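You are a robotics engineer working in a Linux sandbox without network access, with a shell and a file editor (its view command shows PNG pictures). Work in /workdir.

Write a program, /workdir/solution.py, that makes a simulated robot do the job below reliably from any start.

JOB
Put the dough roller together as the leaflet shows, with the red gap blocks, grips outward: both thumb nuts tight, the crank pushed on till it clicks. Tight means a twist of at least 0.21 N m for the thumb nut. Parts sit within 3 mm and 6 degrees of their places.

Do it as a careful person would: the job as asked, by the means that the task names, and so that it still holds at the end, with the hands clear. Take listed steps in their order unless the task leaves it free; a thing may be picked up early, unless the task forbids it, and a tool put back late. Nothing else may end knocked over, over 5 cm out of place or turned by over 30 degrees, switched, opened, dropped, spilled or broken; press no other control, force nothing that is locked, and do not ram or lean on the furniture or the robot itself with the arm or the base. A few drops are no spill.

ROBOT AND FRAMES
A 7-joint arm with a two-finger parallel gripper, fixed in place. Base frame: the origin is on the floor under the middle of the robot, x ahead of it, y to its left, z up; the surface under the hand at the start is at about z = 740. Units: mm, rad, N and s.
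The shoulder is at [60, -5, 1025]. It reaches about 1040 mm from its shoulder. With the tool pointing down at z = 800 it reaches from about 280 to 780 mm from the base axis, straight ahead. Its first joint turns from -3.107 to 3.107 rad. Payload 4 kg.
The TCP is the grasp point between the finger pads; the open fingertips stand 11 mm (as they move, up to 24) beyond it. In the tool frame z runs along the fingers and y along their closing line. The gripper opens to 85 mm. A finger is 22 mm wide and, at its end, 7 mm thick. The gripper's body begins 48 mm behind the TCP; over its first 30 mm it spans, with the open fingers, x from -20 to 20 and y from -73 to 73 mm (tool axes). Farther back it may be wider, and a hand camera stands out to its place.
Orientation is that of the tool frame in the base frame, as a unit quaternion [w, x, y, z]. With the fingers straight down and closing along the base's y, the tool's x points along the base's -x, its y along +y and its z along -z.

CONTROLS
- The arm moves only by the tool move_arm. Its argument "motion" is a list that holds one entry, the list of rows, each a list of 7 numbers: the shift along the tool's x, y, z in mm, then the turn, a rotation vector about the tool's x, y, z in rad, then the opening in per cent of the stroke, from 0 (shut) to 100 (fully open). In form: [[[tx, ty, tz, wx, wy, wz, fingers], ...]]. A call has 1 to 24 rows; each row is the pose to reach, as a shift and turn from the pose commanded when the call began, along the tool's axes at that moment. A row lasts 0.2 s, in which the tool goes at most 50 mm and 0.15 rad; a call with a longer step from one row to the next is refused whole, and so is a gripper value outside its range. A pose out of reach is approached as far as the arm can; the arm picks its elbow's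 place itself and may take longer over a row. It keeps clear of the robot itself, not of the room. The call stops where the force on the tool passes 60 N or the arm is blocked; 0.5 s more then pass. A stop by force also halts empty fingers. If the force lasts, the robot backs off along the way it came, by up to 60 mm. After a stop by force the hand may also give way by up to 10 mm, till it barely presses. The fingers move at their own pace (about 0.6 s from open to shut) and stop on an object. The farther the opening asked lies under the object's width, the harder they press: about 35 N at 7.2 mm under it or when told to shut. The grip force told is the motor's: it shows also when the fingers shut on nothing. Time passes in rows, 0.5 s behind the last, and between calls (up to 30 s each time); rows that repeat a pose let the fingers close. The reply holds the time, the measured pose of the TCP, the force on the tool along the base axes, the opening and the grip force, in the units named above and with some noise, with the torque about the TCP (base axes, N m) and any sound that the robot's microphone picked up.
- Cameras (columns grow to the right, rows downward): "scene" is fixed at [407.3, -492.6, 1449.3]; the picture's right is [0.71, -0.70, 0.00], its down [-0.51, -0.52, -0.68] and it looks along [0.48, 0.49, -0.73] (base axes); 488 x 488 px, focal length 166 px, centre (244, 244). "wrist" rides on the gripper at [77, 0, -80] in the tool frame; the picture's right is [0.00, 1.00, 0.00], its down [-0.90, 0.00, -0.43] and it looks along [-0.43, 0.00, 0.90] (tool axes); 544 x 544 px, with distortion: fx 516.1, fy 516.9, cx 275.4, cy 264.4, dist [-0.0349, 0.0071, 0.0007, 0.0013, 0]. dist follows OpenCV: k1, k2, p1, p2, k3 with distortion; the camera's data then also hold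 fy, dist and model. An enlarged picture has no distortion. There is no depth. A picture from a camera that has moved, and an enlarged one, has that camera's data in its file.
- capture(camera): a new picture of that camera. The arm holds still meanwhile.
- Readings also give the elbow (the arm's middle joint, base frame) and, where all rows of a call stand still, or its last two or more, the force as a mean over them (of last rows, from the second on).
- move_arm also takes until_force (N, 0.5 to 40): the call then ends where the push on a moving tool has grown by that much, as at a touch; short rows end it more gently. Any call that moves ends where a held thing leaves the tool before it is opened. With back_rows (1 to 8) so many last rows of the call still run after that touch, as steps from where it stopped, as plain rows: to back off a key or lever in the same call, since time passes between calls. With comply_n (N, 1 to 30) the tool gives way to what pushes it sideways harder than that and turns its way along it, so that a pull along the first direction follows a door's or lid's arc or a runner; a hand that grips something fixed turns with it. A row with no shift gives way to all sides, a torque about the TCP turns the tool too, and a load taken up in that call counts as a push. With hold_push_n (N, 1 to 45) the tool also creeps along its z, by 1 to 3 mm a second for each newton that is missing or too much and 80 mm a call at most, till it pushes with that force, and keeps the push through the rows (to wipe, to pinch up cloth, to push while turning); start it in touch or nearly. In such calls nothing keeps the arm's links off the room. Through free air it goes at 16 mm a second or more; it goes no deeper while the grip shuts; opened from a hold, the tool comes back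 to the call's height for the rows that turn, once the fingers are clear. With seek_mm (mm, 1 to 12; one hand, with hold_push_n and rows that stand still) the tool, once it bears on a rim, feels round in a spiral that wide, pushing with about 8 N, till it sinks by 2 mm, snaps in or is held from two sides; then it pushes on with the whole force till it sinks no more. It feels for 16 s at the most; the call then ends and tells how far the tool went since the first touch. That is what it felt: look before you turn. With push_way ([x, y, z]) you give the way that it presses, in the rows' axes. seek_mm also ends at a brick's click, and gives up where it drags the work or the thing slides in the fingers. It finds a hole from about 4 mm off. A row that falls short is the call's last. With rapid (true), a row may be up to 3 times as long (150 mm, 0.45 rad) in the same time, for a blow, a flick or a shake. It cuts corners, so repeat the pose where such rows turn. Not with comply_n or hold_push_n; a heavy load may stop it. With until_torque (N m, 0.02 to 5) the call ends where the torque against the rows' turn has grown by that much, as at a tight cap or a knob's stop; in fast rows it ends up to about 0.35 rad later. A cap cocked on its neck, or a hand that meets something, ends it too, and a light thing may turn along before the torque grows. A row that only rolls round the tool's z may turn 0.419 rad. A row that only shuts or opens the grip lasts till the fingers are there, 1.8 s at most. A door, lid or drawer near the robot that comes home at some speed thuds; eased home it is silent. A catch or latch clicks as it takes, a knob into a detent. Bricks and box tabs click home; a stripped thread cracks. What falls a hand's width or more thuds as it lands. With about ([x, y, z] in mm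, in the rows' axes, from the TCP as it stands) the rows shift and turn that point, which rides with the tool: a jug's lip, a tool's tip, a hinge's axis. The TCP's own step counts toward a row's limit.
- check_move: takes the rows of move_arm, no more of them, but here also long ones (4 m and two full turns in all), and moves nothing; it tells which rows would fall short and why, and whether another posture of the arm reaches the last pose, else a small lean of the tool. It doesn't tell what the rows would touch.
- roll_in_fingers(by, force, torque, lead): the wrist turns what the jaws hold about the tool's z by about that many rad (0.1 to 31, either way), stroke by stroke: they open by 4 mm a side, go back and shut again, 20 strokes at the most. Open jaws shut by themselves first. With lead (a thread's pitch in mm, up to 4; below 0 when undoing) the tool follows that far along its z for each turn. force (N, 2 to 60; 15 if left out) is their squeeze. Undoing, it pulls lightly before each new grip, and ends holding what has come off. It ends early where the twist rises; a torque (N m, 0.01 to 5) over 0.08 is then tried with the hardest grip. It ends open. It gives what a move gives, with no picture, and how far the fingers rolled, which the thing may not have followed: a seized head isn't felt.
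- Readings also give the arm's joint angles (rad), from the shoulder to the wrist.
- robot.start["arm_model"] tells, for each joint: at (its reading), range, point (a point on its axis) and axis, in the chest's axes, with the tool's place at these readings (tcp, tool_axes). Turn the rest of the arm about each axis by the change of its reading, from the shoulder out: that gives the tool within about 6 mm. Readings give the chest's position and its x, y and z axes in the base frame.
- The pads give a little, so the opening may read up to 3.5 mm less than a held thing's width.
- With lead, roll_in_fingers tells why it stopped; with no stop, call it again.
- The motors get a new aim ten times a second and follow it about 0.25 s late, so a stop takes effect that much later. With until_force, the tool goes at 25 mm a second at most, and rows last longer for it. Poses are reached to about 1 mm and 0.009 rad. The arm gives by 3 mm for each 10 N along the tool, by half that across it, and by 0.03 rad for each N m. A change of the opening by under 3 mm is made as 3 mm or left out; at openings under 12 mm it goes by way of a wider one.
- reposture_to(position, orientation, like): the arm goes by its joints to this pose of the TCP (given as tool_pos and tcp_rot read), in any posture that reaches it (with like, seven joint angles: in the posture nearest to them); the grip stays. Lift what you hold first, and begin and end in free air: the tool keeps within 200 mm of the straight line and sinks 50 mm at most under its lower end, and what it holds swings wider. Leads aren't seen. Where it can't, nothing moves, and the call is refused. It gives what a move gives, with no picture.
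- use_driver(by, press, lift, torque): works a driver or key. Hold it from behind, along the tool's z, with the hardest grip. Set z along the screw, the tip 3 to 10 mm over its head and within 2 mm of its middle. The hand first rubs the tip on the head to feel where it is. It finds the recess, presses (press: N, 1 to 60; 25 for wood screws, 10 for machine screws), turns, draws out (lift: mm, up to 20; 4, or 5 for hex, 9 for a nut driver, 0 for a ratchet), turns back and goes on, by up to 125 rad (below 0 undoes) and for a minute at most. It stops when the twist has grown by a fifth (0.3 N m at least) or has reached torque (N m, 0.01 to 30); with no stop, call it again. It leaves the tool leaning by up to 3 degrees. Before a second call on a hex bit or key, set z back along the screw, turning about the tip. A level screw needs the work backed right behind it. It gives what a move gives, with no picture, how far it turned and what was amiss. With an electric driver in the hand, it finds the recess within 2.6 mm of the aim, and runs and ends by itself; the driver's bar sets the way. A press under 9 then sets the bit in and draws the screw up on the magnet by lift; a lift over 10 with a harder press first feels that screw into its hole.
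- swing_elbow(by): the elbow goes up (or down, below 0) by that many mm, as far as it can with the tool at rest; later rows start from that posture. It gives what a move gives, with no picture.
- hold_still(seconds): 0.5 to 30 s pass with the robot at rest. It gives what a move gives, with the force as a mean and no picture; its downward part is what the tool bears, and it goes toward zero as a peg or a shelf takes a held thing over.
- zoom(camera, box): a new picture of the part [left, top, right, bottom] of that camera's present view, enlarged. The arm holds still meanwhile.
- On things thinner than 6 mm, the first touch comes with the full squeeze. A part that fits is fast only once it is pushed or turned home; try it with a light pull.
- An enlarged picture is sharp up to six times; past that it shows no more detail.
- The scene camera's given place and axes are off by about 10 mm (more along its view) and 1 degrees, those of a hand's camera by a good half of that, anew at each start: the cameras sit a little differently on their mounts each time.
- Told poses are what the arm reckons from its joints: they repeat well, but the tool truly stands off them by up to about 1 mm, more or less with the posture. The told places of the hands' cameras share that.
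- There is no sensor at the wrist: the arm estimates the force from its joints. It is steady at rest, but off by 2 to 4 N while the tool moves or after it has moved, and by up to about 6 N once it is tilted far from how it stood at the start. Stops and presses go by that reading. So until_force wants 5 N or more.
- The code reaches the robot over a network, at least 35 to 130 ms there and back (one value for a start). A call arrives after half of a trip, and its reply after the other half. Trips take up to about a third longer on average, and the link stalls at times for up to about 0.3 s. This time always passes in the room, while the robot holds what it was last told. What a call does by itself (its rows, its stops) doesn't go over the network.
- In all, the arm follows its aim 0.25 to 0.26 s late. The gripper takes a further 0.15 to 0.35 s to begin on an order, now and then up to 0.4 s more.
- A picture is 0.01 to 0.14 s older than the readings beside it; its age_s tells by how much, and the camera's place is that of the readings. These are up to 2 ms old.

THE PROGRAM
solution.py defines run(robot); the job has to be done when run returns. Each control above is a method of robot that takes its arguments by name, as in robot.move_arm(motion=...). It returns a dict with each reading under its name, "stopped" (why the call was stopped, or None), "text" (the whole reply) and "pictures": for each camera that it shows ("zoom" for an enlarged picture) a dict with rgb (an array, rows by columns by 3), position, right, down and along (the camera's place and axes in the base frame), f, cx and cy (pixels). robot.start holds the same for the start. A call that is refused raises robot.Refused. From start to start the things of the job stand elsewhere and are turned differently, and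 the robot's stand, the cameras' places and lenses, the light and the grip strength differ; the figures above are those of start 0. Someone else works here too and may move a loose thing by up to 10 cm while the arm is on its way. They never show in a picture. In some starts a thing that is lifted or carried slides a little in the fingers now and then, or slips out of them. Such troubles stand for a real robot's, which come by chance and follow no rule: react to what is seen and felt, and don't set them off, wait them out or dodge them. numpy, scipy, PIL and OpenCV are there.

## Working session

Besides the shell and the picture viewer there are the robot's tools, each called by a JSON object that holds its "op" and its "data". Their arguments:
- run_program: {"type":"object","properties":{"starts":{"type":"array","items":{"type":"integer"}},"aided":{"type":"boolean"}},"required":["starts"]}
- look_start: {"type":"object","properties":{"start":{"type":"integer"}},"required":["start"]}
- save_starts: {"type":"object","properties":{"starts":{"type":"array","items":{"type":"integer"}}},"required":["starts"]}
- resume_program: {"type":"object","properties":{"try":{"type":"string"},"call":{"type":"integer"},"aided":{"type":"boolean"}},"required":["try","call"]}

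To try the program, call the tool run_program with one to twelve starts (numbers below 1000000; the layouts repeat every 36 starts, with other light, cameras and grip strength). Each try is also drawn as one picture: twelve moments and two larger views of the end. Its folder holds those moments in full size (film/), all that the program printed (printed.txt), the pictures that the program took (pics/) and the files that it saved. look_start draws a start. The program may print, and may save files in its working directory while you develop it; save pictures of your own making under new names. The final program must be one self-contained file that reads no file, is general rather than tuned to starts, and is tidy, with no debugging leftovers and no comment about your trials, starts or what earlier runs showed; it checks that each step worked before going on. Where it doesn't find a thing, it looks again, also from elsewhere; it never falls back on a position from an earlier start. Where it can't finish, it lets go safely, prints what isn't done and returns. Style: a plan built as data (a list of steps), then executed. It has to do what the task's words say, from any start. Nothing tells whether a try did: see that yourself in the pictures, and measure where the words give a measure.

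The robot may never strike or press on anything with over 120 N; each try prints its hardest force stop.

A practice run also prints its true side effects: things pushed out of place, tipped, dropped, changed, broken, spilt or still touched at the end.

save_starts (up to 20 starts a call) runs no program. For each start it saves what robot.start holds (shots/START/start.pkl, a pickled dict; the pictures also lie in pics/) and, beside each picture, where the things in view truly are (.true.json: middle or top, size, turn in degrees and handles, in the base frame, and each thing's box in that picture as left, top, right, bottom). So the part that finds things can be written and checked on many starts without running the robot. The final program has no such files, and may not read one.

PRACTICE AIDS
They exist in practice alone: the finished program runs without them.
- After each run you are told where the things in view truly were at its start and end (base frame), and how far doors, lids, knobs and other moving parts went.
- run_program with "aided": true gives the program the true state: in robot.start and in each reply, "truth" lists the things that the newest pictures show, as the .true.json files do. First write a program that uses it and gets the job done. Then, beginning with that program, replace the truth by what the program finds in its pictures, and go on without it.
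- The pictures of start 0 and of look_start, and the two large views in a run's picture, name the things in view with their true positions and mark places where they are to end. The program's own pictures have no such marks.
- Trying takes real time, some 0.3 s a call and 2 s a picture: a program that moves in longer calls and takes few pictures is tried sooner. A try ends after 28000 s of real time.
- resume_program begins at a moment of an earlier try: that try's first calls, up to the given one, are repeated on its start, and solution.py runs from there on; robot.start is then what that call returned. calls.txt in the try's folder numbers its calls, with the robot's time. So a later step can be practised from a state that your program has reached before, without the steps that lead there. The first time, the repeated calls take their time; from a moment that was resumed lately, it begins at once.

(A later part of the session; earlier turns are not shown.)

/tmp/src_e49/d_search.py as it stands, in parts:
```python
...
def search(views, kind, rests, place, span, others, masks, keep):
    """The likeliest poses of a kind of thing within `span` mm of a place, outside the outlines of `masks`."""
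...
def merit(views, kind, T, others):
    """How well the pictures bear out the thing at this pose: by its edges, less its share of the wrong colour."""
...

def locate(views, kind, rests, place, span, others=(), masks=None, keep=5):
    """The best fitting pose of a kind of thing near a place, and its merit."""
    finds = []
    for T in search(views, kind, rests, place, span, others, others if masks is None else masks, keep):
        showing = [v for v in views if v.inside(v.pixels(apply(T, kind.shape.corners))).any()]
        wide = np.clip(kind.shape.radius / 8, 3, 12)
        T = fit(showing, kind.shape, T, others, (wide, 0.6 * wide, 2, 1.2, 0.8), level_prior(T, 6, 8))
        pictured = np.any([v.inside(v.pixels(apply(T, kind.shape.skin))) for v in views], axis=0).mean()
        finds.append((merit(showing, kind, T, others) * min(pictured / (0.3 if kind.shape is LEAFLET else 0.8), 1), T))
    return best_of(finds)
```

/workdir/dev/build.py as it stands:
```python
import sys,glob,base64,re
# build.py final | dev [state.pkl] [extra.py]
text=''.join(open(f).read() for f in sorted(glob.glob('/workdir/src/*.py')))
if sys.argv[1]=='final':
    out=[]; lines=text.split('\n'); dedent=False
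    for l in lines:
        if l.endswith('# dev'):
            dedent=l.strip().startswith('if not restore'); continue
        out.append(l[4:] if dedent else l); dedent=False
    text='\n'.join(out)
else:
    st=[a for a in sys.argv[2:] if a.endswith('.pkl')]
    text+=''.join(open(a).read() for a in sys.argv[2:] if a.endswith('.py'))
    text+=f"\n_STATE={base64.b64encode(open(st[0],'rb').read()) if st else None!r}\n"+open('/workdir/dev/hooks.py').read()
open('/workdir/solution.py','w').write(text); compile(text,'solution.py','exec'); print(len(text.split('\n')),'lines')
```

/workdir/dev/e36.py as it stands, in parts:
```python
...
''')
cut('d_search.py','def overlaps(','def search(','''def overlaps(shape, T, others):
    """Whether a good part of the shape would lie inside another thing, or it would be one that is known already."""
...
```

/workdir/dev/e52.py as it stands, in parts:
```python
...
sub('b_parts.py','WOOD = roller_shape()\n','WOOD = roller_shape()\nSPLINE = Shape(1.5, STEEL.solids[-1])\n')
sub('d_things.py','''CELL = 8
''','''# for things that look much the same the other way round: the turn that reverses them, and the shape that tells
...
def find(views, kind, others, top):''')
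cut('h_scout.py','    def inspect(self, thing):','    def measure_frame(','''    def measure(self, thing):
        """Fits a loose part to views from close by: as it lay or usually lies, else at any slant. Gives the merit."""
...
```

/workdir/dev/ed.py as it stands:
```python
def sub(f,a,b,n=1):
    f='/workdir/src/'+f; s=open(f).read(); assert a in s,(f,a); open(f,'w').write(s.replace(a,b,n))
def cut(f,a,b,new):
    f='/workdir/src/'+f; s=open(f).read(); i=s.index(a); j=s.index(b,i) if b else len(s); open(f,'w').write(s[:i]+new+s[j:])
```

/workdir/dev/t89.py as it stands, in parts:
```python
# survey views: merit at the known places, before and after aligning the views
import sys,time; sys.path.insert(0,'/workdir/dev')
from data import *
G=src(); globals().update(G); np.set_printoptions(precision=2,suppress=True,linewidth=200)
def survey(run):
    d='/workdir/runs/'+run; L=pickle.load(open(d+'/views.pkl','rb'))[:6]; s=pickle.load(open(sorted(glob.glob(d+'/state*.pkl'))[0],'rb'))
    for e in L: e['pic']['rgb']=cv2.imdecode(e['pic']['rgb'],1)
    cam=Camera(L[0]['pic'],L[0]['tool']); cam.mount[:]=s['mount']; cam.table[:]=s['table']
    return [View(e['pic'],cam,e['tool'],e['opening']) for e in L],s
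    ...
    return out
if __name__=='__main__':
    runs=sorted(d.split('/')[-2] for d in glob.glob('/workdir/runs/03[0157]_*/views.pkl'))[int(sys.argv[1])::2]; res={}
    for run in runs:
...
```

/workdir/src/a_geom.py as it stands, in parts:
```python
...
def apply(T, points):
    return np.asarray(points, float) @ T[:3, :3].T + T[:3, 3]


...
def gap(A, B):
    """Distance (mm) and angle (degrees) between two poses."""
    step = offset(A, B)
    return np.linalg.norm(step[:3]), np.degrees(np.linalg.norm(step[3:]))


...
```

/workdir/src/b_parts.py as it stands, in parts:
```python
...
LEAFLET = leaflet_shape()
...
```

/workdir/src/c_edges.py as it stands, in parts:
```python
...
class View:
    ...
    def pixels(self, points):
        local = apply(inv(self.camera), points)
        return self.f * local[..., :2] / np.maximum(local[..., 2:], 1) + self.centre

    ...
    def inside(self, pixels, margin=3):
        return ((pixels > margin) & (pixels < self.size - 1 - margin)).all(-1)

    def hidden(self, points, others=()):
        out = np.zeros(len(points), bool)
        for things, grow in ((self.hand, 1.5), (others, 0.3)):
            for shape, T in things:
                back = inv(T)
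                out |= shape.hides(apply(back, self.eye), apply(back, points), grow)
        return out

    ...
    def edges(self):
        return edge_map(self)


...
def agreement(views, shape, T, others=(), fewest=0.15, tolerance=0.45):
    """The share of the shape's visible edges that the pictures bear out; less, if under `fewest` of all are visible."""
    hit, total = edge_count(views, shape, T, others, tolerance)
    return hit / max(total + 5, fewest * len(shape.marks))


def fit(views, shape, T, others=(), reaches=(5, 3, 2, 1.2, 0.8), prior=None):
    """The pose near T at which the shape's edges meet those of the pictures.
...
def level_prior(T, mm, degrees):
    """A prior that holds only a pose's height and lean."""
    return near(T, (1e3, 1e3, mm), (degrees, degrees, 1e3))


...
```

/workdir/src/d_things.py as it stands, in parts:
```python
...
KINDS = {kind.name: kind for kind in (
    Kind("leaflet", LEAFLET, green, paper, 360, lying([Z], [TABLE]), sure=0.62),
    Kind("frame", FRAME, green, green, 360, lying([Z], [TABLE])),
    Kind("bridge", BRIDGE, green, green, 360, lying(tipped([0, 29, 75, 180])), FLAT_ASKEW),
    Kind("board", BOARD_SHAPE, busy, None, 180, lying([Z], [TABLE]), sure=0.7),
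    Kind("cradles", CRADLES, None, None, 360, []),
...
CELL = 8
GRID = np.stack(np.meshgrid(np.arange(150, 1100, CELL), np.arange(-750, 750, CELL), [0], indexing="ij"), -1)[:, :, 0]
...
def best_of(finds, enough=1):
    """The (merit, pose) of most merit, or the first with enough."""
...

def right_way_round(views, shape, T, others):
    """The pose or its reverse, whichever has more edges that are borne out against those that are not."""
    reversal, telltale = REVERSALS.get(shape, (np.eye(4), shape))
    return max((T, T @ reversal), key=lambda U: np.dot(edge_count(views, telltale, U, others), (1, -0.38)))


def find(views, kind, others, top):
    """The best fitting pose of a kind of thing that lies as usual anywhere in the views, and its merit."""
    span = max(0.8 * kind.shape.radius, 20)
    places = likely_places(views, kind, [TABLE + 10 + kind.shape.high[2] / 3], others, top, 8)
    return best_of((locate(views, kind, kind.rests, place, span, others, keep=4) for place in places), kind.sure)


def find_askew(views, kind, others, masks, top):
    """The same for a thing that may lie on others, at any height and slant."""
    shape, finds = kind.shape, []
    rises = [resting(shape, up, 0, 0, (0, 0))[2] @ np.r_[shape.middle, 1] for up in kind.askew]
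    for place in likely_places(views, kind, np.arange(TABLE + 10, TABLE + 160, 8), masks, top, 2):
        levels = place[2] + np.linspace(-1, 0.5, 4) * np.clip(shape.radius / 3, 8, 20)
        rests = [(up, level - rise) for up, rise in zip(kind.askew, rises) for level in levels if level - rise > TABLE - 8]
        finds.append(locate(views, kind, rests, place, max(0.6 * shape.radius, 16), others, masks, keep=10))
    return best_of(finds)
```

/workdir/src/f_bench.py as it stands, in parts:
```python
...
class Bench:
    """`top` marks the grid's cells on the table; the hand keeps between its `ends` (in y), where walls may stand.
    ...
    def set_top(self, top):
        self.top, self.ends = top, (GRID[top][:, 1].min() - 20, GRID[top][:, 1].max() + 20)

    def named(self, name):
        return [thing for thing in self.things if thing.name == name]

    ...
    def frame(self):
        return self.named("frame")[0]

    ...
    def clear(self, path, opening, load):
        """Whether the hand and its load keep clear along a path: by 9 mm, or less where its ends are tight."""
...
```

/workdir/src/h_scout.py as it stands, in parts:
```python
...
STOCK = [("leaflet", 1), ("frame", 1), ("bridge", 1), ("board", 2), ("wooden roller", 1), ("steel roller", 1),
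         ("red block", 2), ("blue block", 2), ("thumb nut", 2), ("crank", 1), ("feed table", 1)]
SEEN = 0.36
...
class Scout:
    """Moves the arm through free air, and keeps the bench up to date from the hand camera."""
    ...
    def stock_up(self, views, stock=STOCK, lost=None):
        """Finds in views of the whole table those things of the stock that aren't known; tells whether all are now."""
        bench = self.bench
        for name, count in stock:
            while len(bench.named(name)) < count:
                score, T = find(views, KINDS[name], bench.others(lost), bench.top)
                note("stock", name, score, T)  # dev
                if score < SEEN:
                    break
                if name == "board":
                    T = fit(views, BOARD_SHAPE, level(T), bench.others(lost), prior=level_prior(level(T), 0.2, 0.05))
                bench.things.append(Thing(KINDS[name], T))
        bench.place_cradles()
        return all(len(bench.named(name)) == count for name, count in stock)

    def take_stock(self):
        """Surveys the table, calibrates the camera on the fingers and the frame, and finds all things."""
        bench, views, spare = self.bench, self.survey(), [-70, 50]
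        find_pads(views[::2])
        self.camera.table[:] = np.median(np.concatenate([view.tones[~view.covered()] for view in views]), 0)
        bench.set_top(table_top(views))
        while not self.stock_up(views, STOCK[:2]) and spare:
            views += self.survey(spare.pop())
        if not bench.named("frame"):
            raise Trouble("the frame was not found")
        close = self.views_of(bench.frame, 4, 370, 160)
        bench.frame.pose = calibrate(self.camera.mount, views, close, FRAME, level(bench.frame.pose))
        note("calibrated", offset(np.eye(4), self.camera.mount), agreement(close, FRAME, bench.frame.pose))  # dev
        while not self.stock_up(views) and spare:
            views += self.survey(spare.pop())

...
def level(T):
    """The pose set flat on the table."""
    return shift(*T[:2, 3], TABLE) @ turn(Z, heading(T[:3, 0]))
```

```bash
cd /workdir && cat > dev/e53.py <<'EOF'
import sys; sys.path.insert(0,'/workdir/dev')
from ed import *
cut('d_search.py','def locate(',None,'''def pictured(views, shape, T, others):
    """The share of the shape that lies in some view, clear of the hand and of the leaflet, whose print misleads."""
    points, sheets = apply(T, shape.skin), [(other, U) for other, U in others if other is LEAFLET]
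    return np.any([v.inside(v.pixels(points)) & ~v.hidden(2 * points - v.eye, sheets) for v in views], axis=0).mean()


def locate(views, kind, rests, place, span, others=(), masks=None, keep=5):
    """The best fitting pose of a kind of thing near a place, and its merit."""
    shape, finds = kind.shape, []
    for T in search(views, kind, rests, place, span, others, others if masks is None else masks, keep):
        showing = [v for v in views if v.inside(v.pixels(apply(T, shape.corners))).any()]
        wide = np.clip(shape.radius / 8, 3, 12)
        T = fit(showing, shape, T, others, (wide, 0.6 * wide, 2, 1.2, 0.8), level_prior(T, 6, 8))
        share = min(pictured(views, shape, T, others) / (0.25 if shape is LEAFLET else 0.8), 1)
        finds.append((share * merit(showing, kind, T, others), T))
    return best_of(finds)
''')
sub('d_things.py','''def right_way_round(''','''def on_table(finds, shape, top):
    """The finds whose middle lies over the table: its rim and the floor beyond have many straight edges."""
    return ((score, T) for score, T in finds if T is not None and (
        shape is LEAFLET or np.linalg.norm((GRID[top] - apply(T, shape.middle))[:, :2], axis=1).min() < CELL))


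def right_way_round(''')
sub('d_things.py','''    return best_of((locate(views, kind, kind.rests, place, span, others, keep=4) for place in places), kind.sure)
''','''    finds = (locate(views, kind, kind.rests, place, span, others, keep=4) for place in places)
    return best_of(on_table(finds, kind.shape, top), kind.sure)
''')
sub('d_things.py','''others, masks, keep=10))
    return best_of(finds)''','''others, masks, keep=10))
    return best_of(on_table(finds, shape, top))''')
sub('h_scout.py','''                if score < SEEN:
''','''                if score < min(SEEN, KINDS[name].sure - 0.1):
''')
sub('h_scout.py','''        while not self.stock_up(views) and spare:
''','''        for leaflet in bench.named("leaflet"):
            leaflet.pose = fit(views, LEAFLET, leaflet.pose, (), (8, 5, 3, 2), level_prior(level(leaflet.pose), 3, 1))
        while not self.stock_up(views) and spare:
''')
EOF
python dev/e53.py && cat > dev/t90.py <<'EOF'
# replay the first stock-taking on saved surveys, and compare with what the run's close looks found
import sys,time,re; sys.path.insert(0,'/workdir/dev')
from t89 import *
LOG=[]; G['note']=lambda *a: LOG.append(a)
def replay(run):
    vs,s=survey(run); w=Scout.__new__(Scout); b=w.bench=Bench([0,0,3000]); b.set_top(np.unpackbits(s['top'])[:GRID[...,0].size].reshape(GRID.shape[:2])>0)
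    LOG.clear(); t=time.process_time(); w.stock_up(vs,STOCK[:2])
    old=[(n,T) for n,T,q in s['things']]
    b.frame.pose=dict(old)['frame']
    lf=b.named('leaflet')[0]; L0=dict(old)['leaflet']; lf.pose=fit(vs,LEAFLET,L0,(),(8,5,3,2),level_prior(level(L0),3,1))
    txt=f"{run} leaflet {agreement(vs,LEAFLET,L0):.2f}->{agreement(vs,LEAFLET,lf.pose):.2f} moved {gap(L0,lf.pose)[0]:.0f} |"
    ok=w.stock_up(vs); k=0
    for a in LOG:
        if a[3] is None: txt+=f' {a[1]} NONE'; continue
        d=min([np.linalg.norm(apply(T,KINDS[n].shape.middle)-apply(a[3],KINDS[n].shape.middle)) for n,T in old if n==a[1]] or [999])
        txt+=f" {a[1][:2]}{a[2]:.2f}"+(f'(OFF {d:.0f} at {a[3][:3,3].round()})' if d>22 else '')
    print(txt,'OK' if ok else 'MISSING',f'{time.process_time()-t:.0f}s',flush=True)
if __name__=='__main__':
    runs=sys.argv[2:] or sorted(d.split('/')[-2] for d in glob.glob('/workdir/runs/03[0157]_*/views.pkl'))[::-1][int(sys.argv[1])::2]
    for run in runs: replay(run)
EOF
(python dev/t90.py 0 > /tmp/r0.txt 2>&1 & python dev/t90.py 1 > /tmp/r1.txt 2>&1; wait); cat /tmp/r0.txt /tmp/r1.txt
```

```text
Still running in the background as job /tmp/bash_jobs.1000/f2c0eeba0cba (pid 4956).
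```

```bash
cd /workdir; cat /tmp/bash_jobs.1000/f2c0eeba0cba/rc 2>/dev/null; wc -l /tmp/r0.txt /tmp/r1.txt; cut -c1-220 /tmp/r0.txt | head -80
```

```text
  14 /tmp/r0.txt
  16 /tmp/r1.txt
  30 total
037_start227 leaflet 0.52->0.66 moved 2 | le0.68 fr0.56 br0.64 bo0.71 bo0.62 wo0.62 st0.47 re0.57 re0.58 bl0.58 bl0.66 th0.56 th0.57 cr0.63 fe0.70 OK 37s
037_start225 leaflet 0.52->0.73 moved 2 | le0.72 fr0.68 br0.70 bo0.87 bo0.83 wo0.62 st0.45 re0.68 re0.68 bl0.69 bl0.68 th0.76 th0.63 cr0.60 fe0.72 OK 35s
037_start223 leaflet 0.39->0.81 moved 3 | le0.74 fr0.71 br0.72 bo0.70 bo0.76 wo0.66 st0.52 re0.66 re0.67 bl0.68 bl0.59 th0.76 th0.79 cr0.67 fe0.64 OK 33s
037_start221 leaflet 0.39->0.72 moved 3 | le0.78 fr0.69 br0.73 bo0.77 bo0.77 wo0.49 st0.55 re0.64 re0.69 bl0.68 bl0.78 th0.72 th0.82 cr0.67 fe0.78 OK 37s
037_start219 leaflet 0.42->0.77 moved 3 | le0.74 fr0.65 br0.77 bo0.70 bo0.67 wo0.61 st0.40 re0.61 re0.63 bl0.72 bl0.70 th0.66 th0.65 cr0.78 fe0.68 OK 42s
037_start217 leaflet 0.30->0.34 moved 2 | le0.65 fr0.57 br0.66 bo0.68 bo0.56 wo0.47 st0.38(OFF 311 at [ 665. -306.  763.]) re0.62 re0.60 bl0.60 bl0.65 th0.61 th0.59 cr0.59 fe0.52(OFF 750 at [ 517. -432.  751.]) OK 112s
035_start215 leaflet 0.50->0.81 moved 1 | le0.81 fr0.70 br0.74 bo0.90 bo0.73 wo0.67 st0.48 re0.63 re0.62 bl0.67 bl0.74 th0.71 th0.68 cr0.71 fe0.67 OK 31s
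035_start212 leaflet 0.55->0.82 moved 3 | le0.83 fr0.74 br0.80 bo0.89 bo0.71 wo0.70 st0.51 re0.76 re0.72 bl0.71 bl0.78 th0.77 th0.82 cr0.72 fe0.75 OK 38s
035_start210 leaflet 0.41->0.72 moved 5 | le0.67(OFF 42 at [252.   3. 740.]) fr0.68 br0.71 bo0.70 bo0.74 wo0.56 st0.36 re0.47 re0.68 bl0.67 bl0.68 th0.63 th0.57 cr0.66 fe0.56 OK 50s
035_start205 leaflet 0.15->0.69 moved 7 | le0.76 fr0.66 br0.77 bo0.85 bo0.75 wo0.67 st0.46 re0.62 re0.55 bl0.65 bl0.69 th0.64 th0.74 cr0.69 fe0.76 OK 36s
035_start200 leaflet 0.42->0.74 moved 3 | le0.68 fr0.67 br0.78 bo0.90 bo0.76 wo0.58 st0.44 re0.79 re0.68 bl0.80 bl0.75 th0.76 th0.81 cr0.75 fe0.68 OK 28s
035_start192 leaflet 0.67->0.80 moved 1 | le0.80 fr0.70 br0.73 bo0.84 bo0.81 wo0.68 st0.49 re0.72 re0.63 bl0.75 bl0.68 th0.79 th0.65 cr0.64 fe0.60 OK 22s
031_start179 leaflet 0.43->0.72 moved 4 | le0.71 fr0.60 br0.70 bo0.87 bo0.70 wo0.69 st0.48 re0.60 re0.57 bl0.67 bl0.68 th0.72 th0.69 cr0.60 fe0.67 OK 21s
031_start176 leaflet 0.58->0.68 moved 1 | le0.68 fr0.56 br0.74 bo0.68 bo0.55 wo0.57 st0.48 re0.58 re0.55 bl0.52 bl0.68 th0.49 th0.67 cr0.53 fe0.67 OK 37s
```

```bash
cd /workdir; cut -c1-220 /tmp/r1.txt | head -80; cat dev/t90.py
```

```text
037_start226 leaflet 0.47->0.80 moved 2 | le0.80 fr0.78 br0.76 bo0.90 bo0.75 wo0.58 st0.54 re0.74 re0.79 bl0.73 bl0.69 th0.85 th0.83 cr0.73 fe0.78 OK 37s
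037_start224 leaflet 0.60->0.74 moved 4 | le0.76 fr0.63 br0.75 bo0.79 bo0.69 wo0.64 st0.48 re0.61 re0.65 bl0.65 bl0.71 th0.75 th0.67 cr0.67 fe0.60 OK 38s
037_start222 leaflet 0.52->0.81 moved 1 | le0.83 fr0.76 br0.79 bo0.90 bo0.81 wo0.69 st0.56 re0.67 re0.67 bl0.78 bl0.74 th0.78 th0.77 cr0.74 fe0.79 OK 41s
037_start220 leaflet 0.42->0.70 moved 5 | le0.66 fr0.62 br0.65 bo0.75 bo0.78 wo0.54 st0.38 re0.61 re0.61 bl0.62 bl0.65 th0.62 th0.57 cr0.68 fe0.64 OK 45s
037_start218 leaflet 0.38->0.80 moved 6 | le0.81 fr0.71 br0.77 bo0.87 bo0.74 wo0.64 st0.51 re0.73 re0.72 bl0.66 bl0.74 th0.61 th0.83 cr0.67 fe0.70 OK 32s
037_start216 leaflet 0.41->0.70 moved 2 | le0.69 fr0.68 br0.66 bo0.74 bo0.64 wo0.64 st0.58 re0.69 re0.50 bl0.71 bl0.59 th0.55 th0.70 cr0.59 fe0.59 OK 39s
035_start213 leaflet 0.44->0.69 moved 2 | le0.75 fr0.61 br0.64 bo0.86 bo0.69 wo0.62 st0.56 re0.60 re0.72 bl0.66 bl0.68 th0.72 th0.58 cr0.59 fe0.61 OK 47s
035_start211 leaflet 0.25->0.79 moved 3 | le0.79 fr0.67 br0.71 bo0.83 bo0.72 wo0.67 st0.52 re0.62 re0.71 bl0.70 bl0.70 th0.73 th0.77 cr0.70 fe0.69 OK 42s
035_start208 leaflet 0.35->0.67 moved 4 | le0.70 fr0.61 br0.64 bo0.74 bo0.58 wo0.60 st0.40 re0.48 re0.56 bl0.56 bl0.50 th0.50 th0.59 cr0.53 fe0.66 OK 38s
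035_start203 leaflet 0.69->0.80 moved 2 | le0.79 fr0.76 br0.73 bo0.86 bo0.76 wo0.71 st0.47 re0.67 re0.73 bl0.69 bl0.77 th0.81 th0.68 cr0.67 fe0.72 OK 28s
035_start194 leaflet 0.48->0.75 moved 5 | le0.74 fr0.64 br0.70 bo0.71 bo0.67 wo0.58 st0.48 re0.81 re0.63 bl0.67 bl0.71 th0.65 th0.65 cr0.69 fe0.70 OK 48s
035_start182 leaflet 0.53->0.80 moved 2 | le0.83 fr0.69 br0.76 bo0.84 bo0.83 wo0.49 st0.46 re0.70 re0.74 bl0.70 bl0.68 th0.80 th0.64 cr0.62 fe0.71 OK 31s
031_start177 leaflet 0.53->0.76 moved 4 | le0.65 fr0.65 br0.69 bo0.83 bo0.79 wo0.61 st0.50 re0.70 re0.69 bl0.72 bl0.67 th0.69 th0.59 cr0.66 fe0.62 OK 25s
031_start175 leaflet 0.43->0.78 moved 3 | le0.82 fr0.70 br0.77 bo0.85 bo0.76 wo0.52 st0.52 re0.62 re0.70 bl0.67 bl0.73 th0.78 th0.76 cr0.73 fe0.70 OK 28s
031_start171 leaflet 0.29->0.83 moved 2 | le0.82 fr0.71 br0.78 bo0.84 bo0.76 wo0.69 st0.53 re0.70 re0.69 bl0.74 bl0.73 th0.84 th0.75 cr0.72 fe0.79 OK 22s
031_start160 leaflet 0.32->0.86 moved 6 | le0.85 fr0.74 br0.74 bo0.84 bo0.75 wo0.69 st0.52 re0.71 re0.80 bl0.80 bl0.74 th0.73 th0.84 cr0.71 fe0.55 OK 21s
# replay the first stock-taking on saved surveys, and compare with what the run's close looks found
import sys,time,re; sys.path.insert(0,'/workdir/dev')
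from t89 import *
LOG=[]; G['note']=lambda *a: LOG.append(a)
def replay(run):
    vs,s=survey(run); w=Scout.__new__(Scout); b=w.bench=Bench([0,0,3000]); b.set_top(np.unpackbits(s['top'])[:GRID[...,0].size].reshape(GRID.shape[:2])>0)
    LOG.clear(); t=time.process_time(); w.stock_up(vs,STOCK[:2])
    old=[(n,T) for n,T,q in s['things']]
    b.frame.pose=dict(old)['frame']
    lf=b.named('leaflet')[0]; L0=dict(old)['leaflet']; lf.pose=fit(vs,LEAFLET,L0,(),(8,5,3,2),level_prior(level(L0),3,1))
    txt=f"{run} leaflet {agreement(vs,LEAFLET,L0):.2f}->{agreement(vs,LEAFLET,lf.pose):.2f} moved {gap(L0,lf.pose)[0]:.0f} |"
    ok=w.stock_up(vs); k=0
    for a in LOG:
        if a[3] is None: txt+=f' {a[1]} NONE'; continue
        d=min([np.linalg.norm(apply(T,KINDS[n].shape.middle)-apply(a[3],KINDS[n].shape.middle)) for n,T in old if n==a[1]] or [999])
        txt+=f" {a[1][:2]}{a[2]:.2f}"+(f'(OFF {d:.0f} at {a[3][:3,3].round()})' if d>22 else '')
    print(txt,'OK' if ok else 'MISSING',f'{time.process_time()-t:.0f}s',flush=True)
if __name__=='__main__':
    runs=sys.argv[2:] or sorted(d.split('/')[-2] for d in glob.glob('/workdir/runs/03[0157]_*/views.pkl'))[::-1][int(sys.argv[1])::2]
    for run in runs: replay(run)
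```

```bash
cd /workdir; sleep 240; cat /tmp/bash_jobs.1000/f2c0eeba0cba/rc 2>/dev/null; tail -n +15 /tmp/r0.txt | cut -c1-220; tail -n +17 /tmp/r1.txt | cut -c1-220; python dev/build.py dev; wc -l solution.py
```

```text
0
031_start172 leaflet 0.48->0.76 moved 4 | le0.76 fr0.64 br0.75 bo0.83 bo0.70 wo0.50 st0.52 re0.63 re0.59 bl0.69 bl0.66 th0.66 th0.60 cr0.69 fe0.75 OK 21s
031_start166 leaflet 0.54->0.80 moved 3 | le0.79 fr0.70 br0.80 bo0.83 bo0.76 wo0.66 st0.54 re0.67 re0.76 bl0.68 bl0.77 th0.78 th0.75 cr0.72 fe0.82 OK 30s
031_start158 leaflet 0.44->0.63 moved 3 | le0.63 fr0.66 br0.67 bo0.80 bo0.70 wo0.62 st0.47 re0.61 re0.56 bl0.57 bl0.71 th0.59 th0.58 cr0.66 fe0.70 OK 28s
031_start131 leaflet 0.60->0.83 moved 1 | le0.84 fr0.69 br0.70 bo0.80 bo0.63 wo0.69 st0.49 re0.61 re0.67 bl0.64 bl0.69 th0.84 th0.67 cr0.65 fe0.71 OK 25s
030_start131 leaflet 0.75->0.80 moved 1 | le0.80 fr0.65 br0.71 bo0.82 bo0.64 wo0.71 st0.52 re0.66 re0.67 bl0.63 bl0.69 th0.83 th0.65 cr0.65 fe0.72 OK 25s
030_start118 leaflet 0.77->0.78 moved 0 | le0.77 fr0.72 br0.69 bo0.88 bo0.75 wo0.64 st0.46 re0.68 re0.69 bl0.62 bl0.66 th0.74 th0.77 cr0.73 fe0.81 OK 28s
030_start114 leaflet 0.42->0.72 moved 4 | le0.73 fr0.64 br0.67 bo0.81 bo0.61 wo0.72 st0.63 re0.54 re0.55 bl0.64 bl0.61 th0.63 th0.54 cr0.54 fe0.75 OK 32s
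030_start109 leaflet 0.64->0.68 moved 2 | le0.68 fr0.74 br0.73 bo0.88 bo0.73 wo0.64 st0.58 re0.67 re0.73 bl0.66 bl0.71 th0.74 th0.76 cr0.72 fe0.60 OK 26s
030_start103 leaflet 0.32->0.79 moved 4 | le0.78 fr0.72 br0.77 bo0.85 bo0.75 wo0.64 st0.50 re0.63 re0.68 bl0.70 bl0.66 th0.74 th0.72 cr0.72 fe0.72 OK 37s
031_start152 leaflet 0.43->0.71 moved 3 | le0.77 fr0.72 br0.76 bo0.72 bo0.75 wo0.55 st0.49 re0.65 re0.68 bl0.70 bl0.72 th0.79 th0.71 cr0.71 fe0.63 OK 25s
030_start137 leaflet 0.42->0.60 moved 3 | le0.64 fr0.64 br0.63 bo0.76 bo0.65 wo0.58 st0.42 re0.57 re0.65 bl0.60 bl0.64 th0.62 th0.52 cr0.61 fe0.65 OK 29s
030_start119 leaflet 0.21->0.79 moved 3 | le0.70 fr0.68 br0.79 bo0.86 bo0.79 wo0.68 st0.64 re0.67 re0.71 bl0.68 bl0.76 th0.76 th0.77 cr0.75 fe0.67 OK 26s
030_start117 leaflet 0.27->0.70 moved 5 | le0.74 fr0.74 br0.67 bo0.90 bo0.84 wo0.65 st0.47 re0.68 re0.68 bl0.69 bl0.65 th0.75 th0.60 cr0.61 fe0.71 OK 35s
030_start113 leaflet 0.35->0.82 moved 5 | le0.82 fr0.73 br0.75 bo0.81 bo0.65 wo0.67 st0.53 re0.69 re0.71 bl0.69 bl0.72 th0.73 th0.85 cr0.66 fe0.71 OK 28s
030_start108 leaflet 0.13->0.71 moved 4 | le0.71 fr0.61 br0.61 bo0.70 bo0.60 wo0.56 st0.41 re0.66 re0.57 bl0.64 bl0.62 th0.56 th0.61 cr0.58 fe0.64 OK 32s
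2230 lines
2229 solution.py
```

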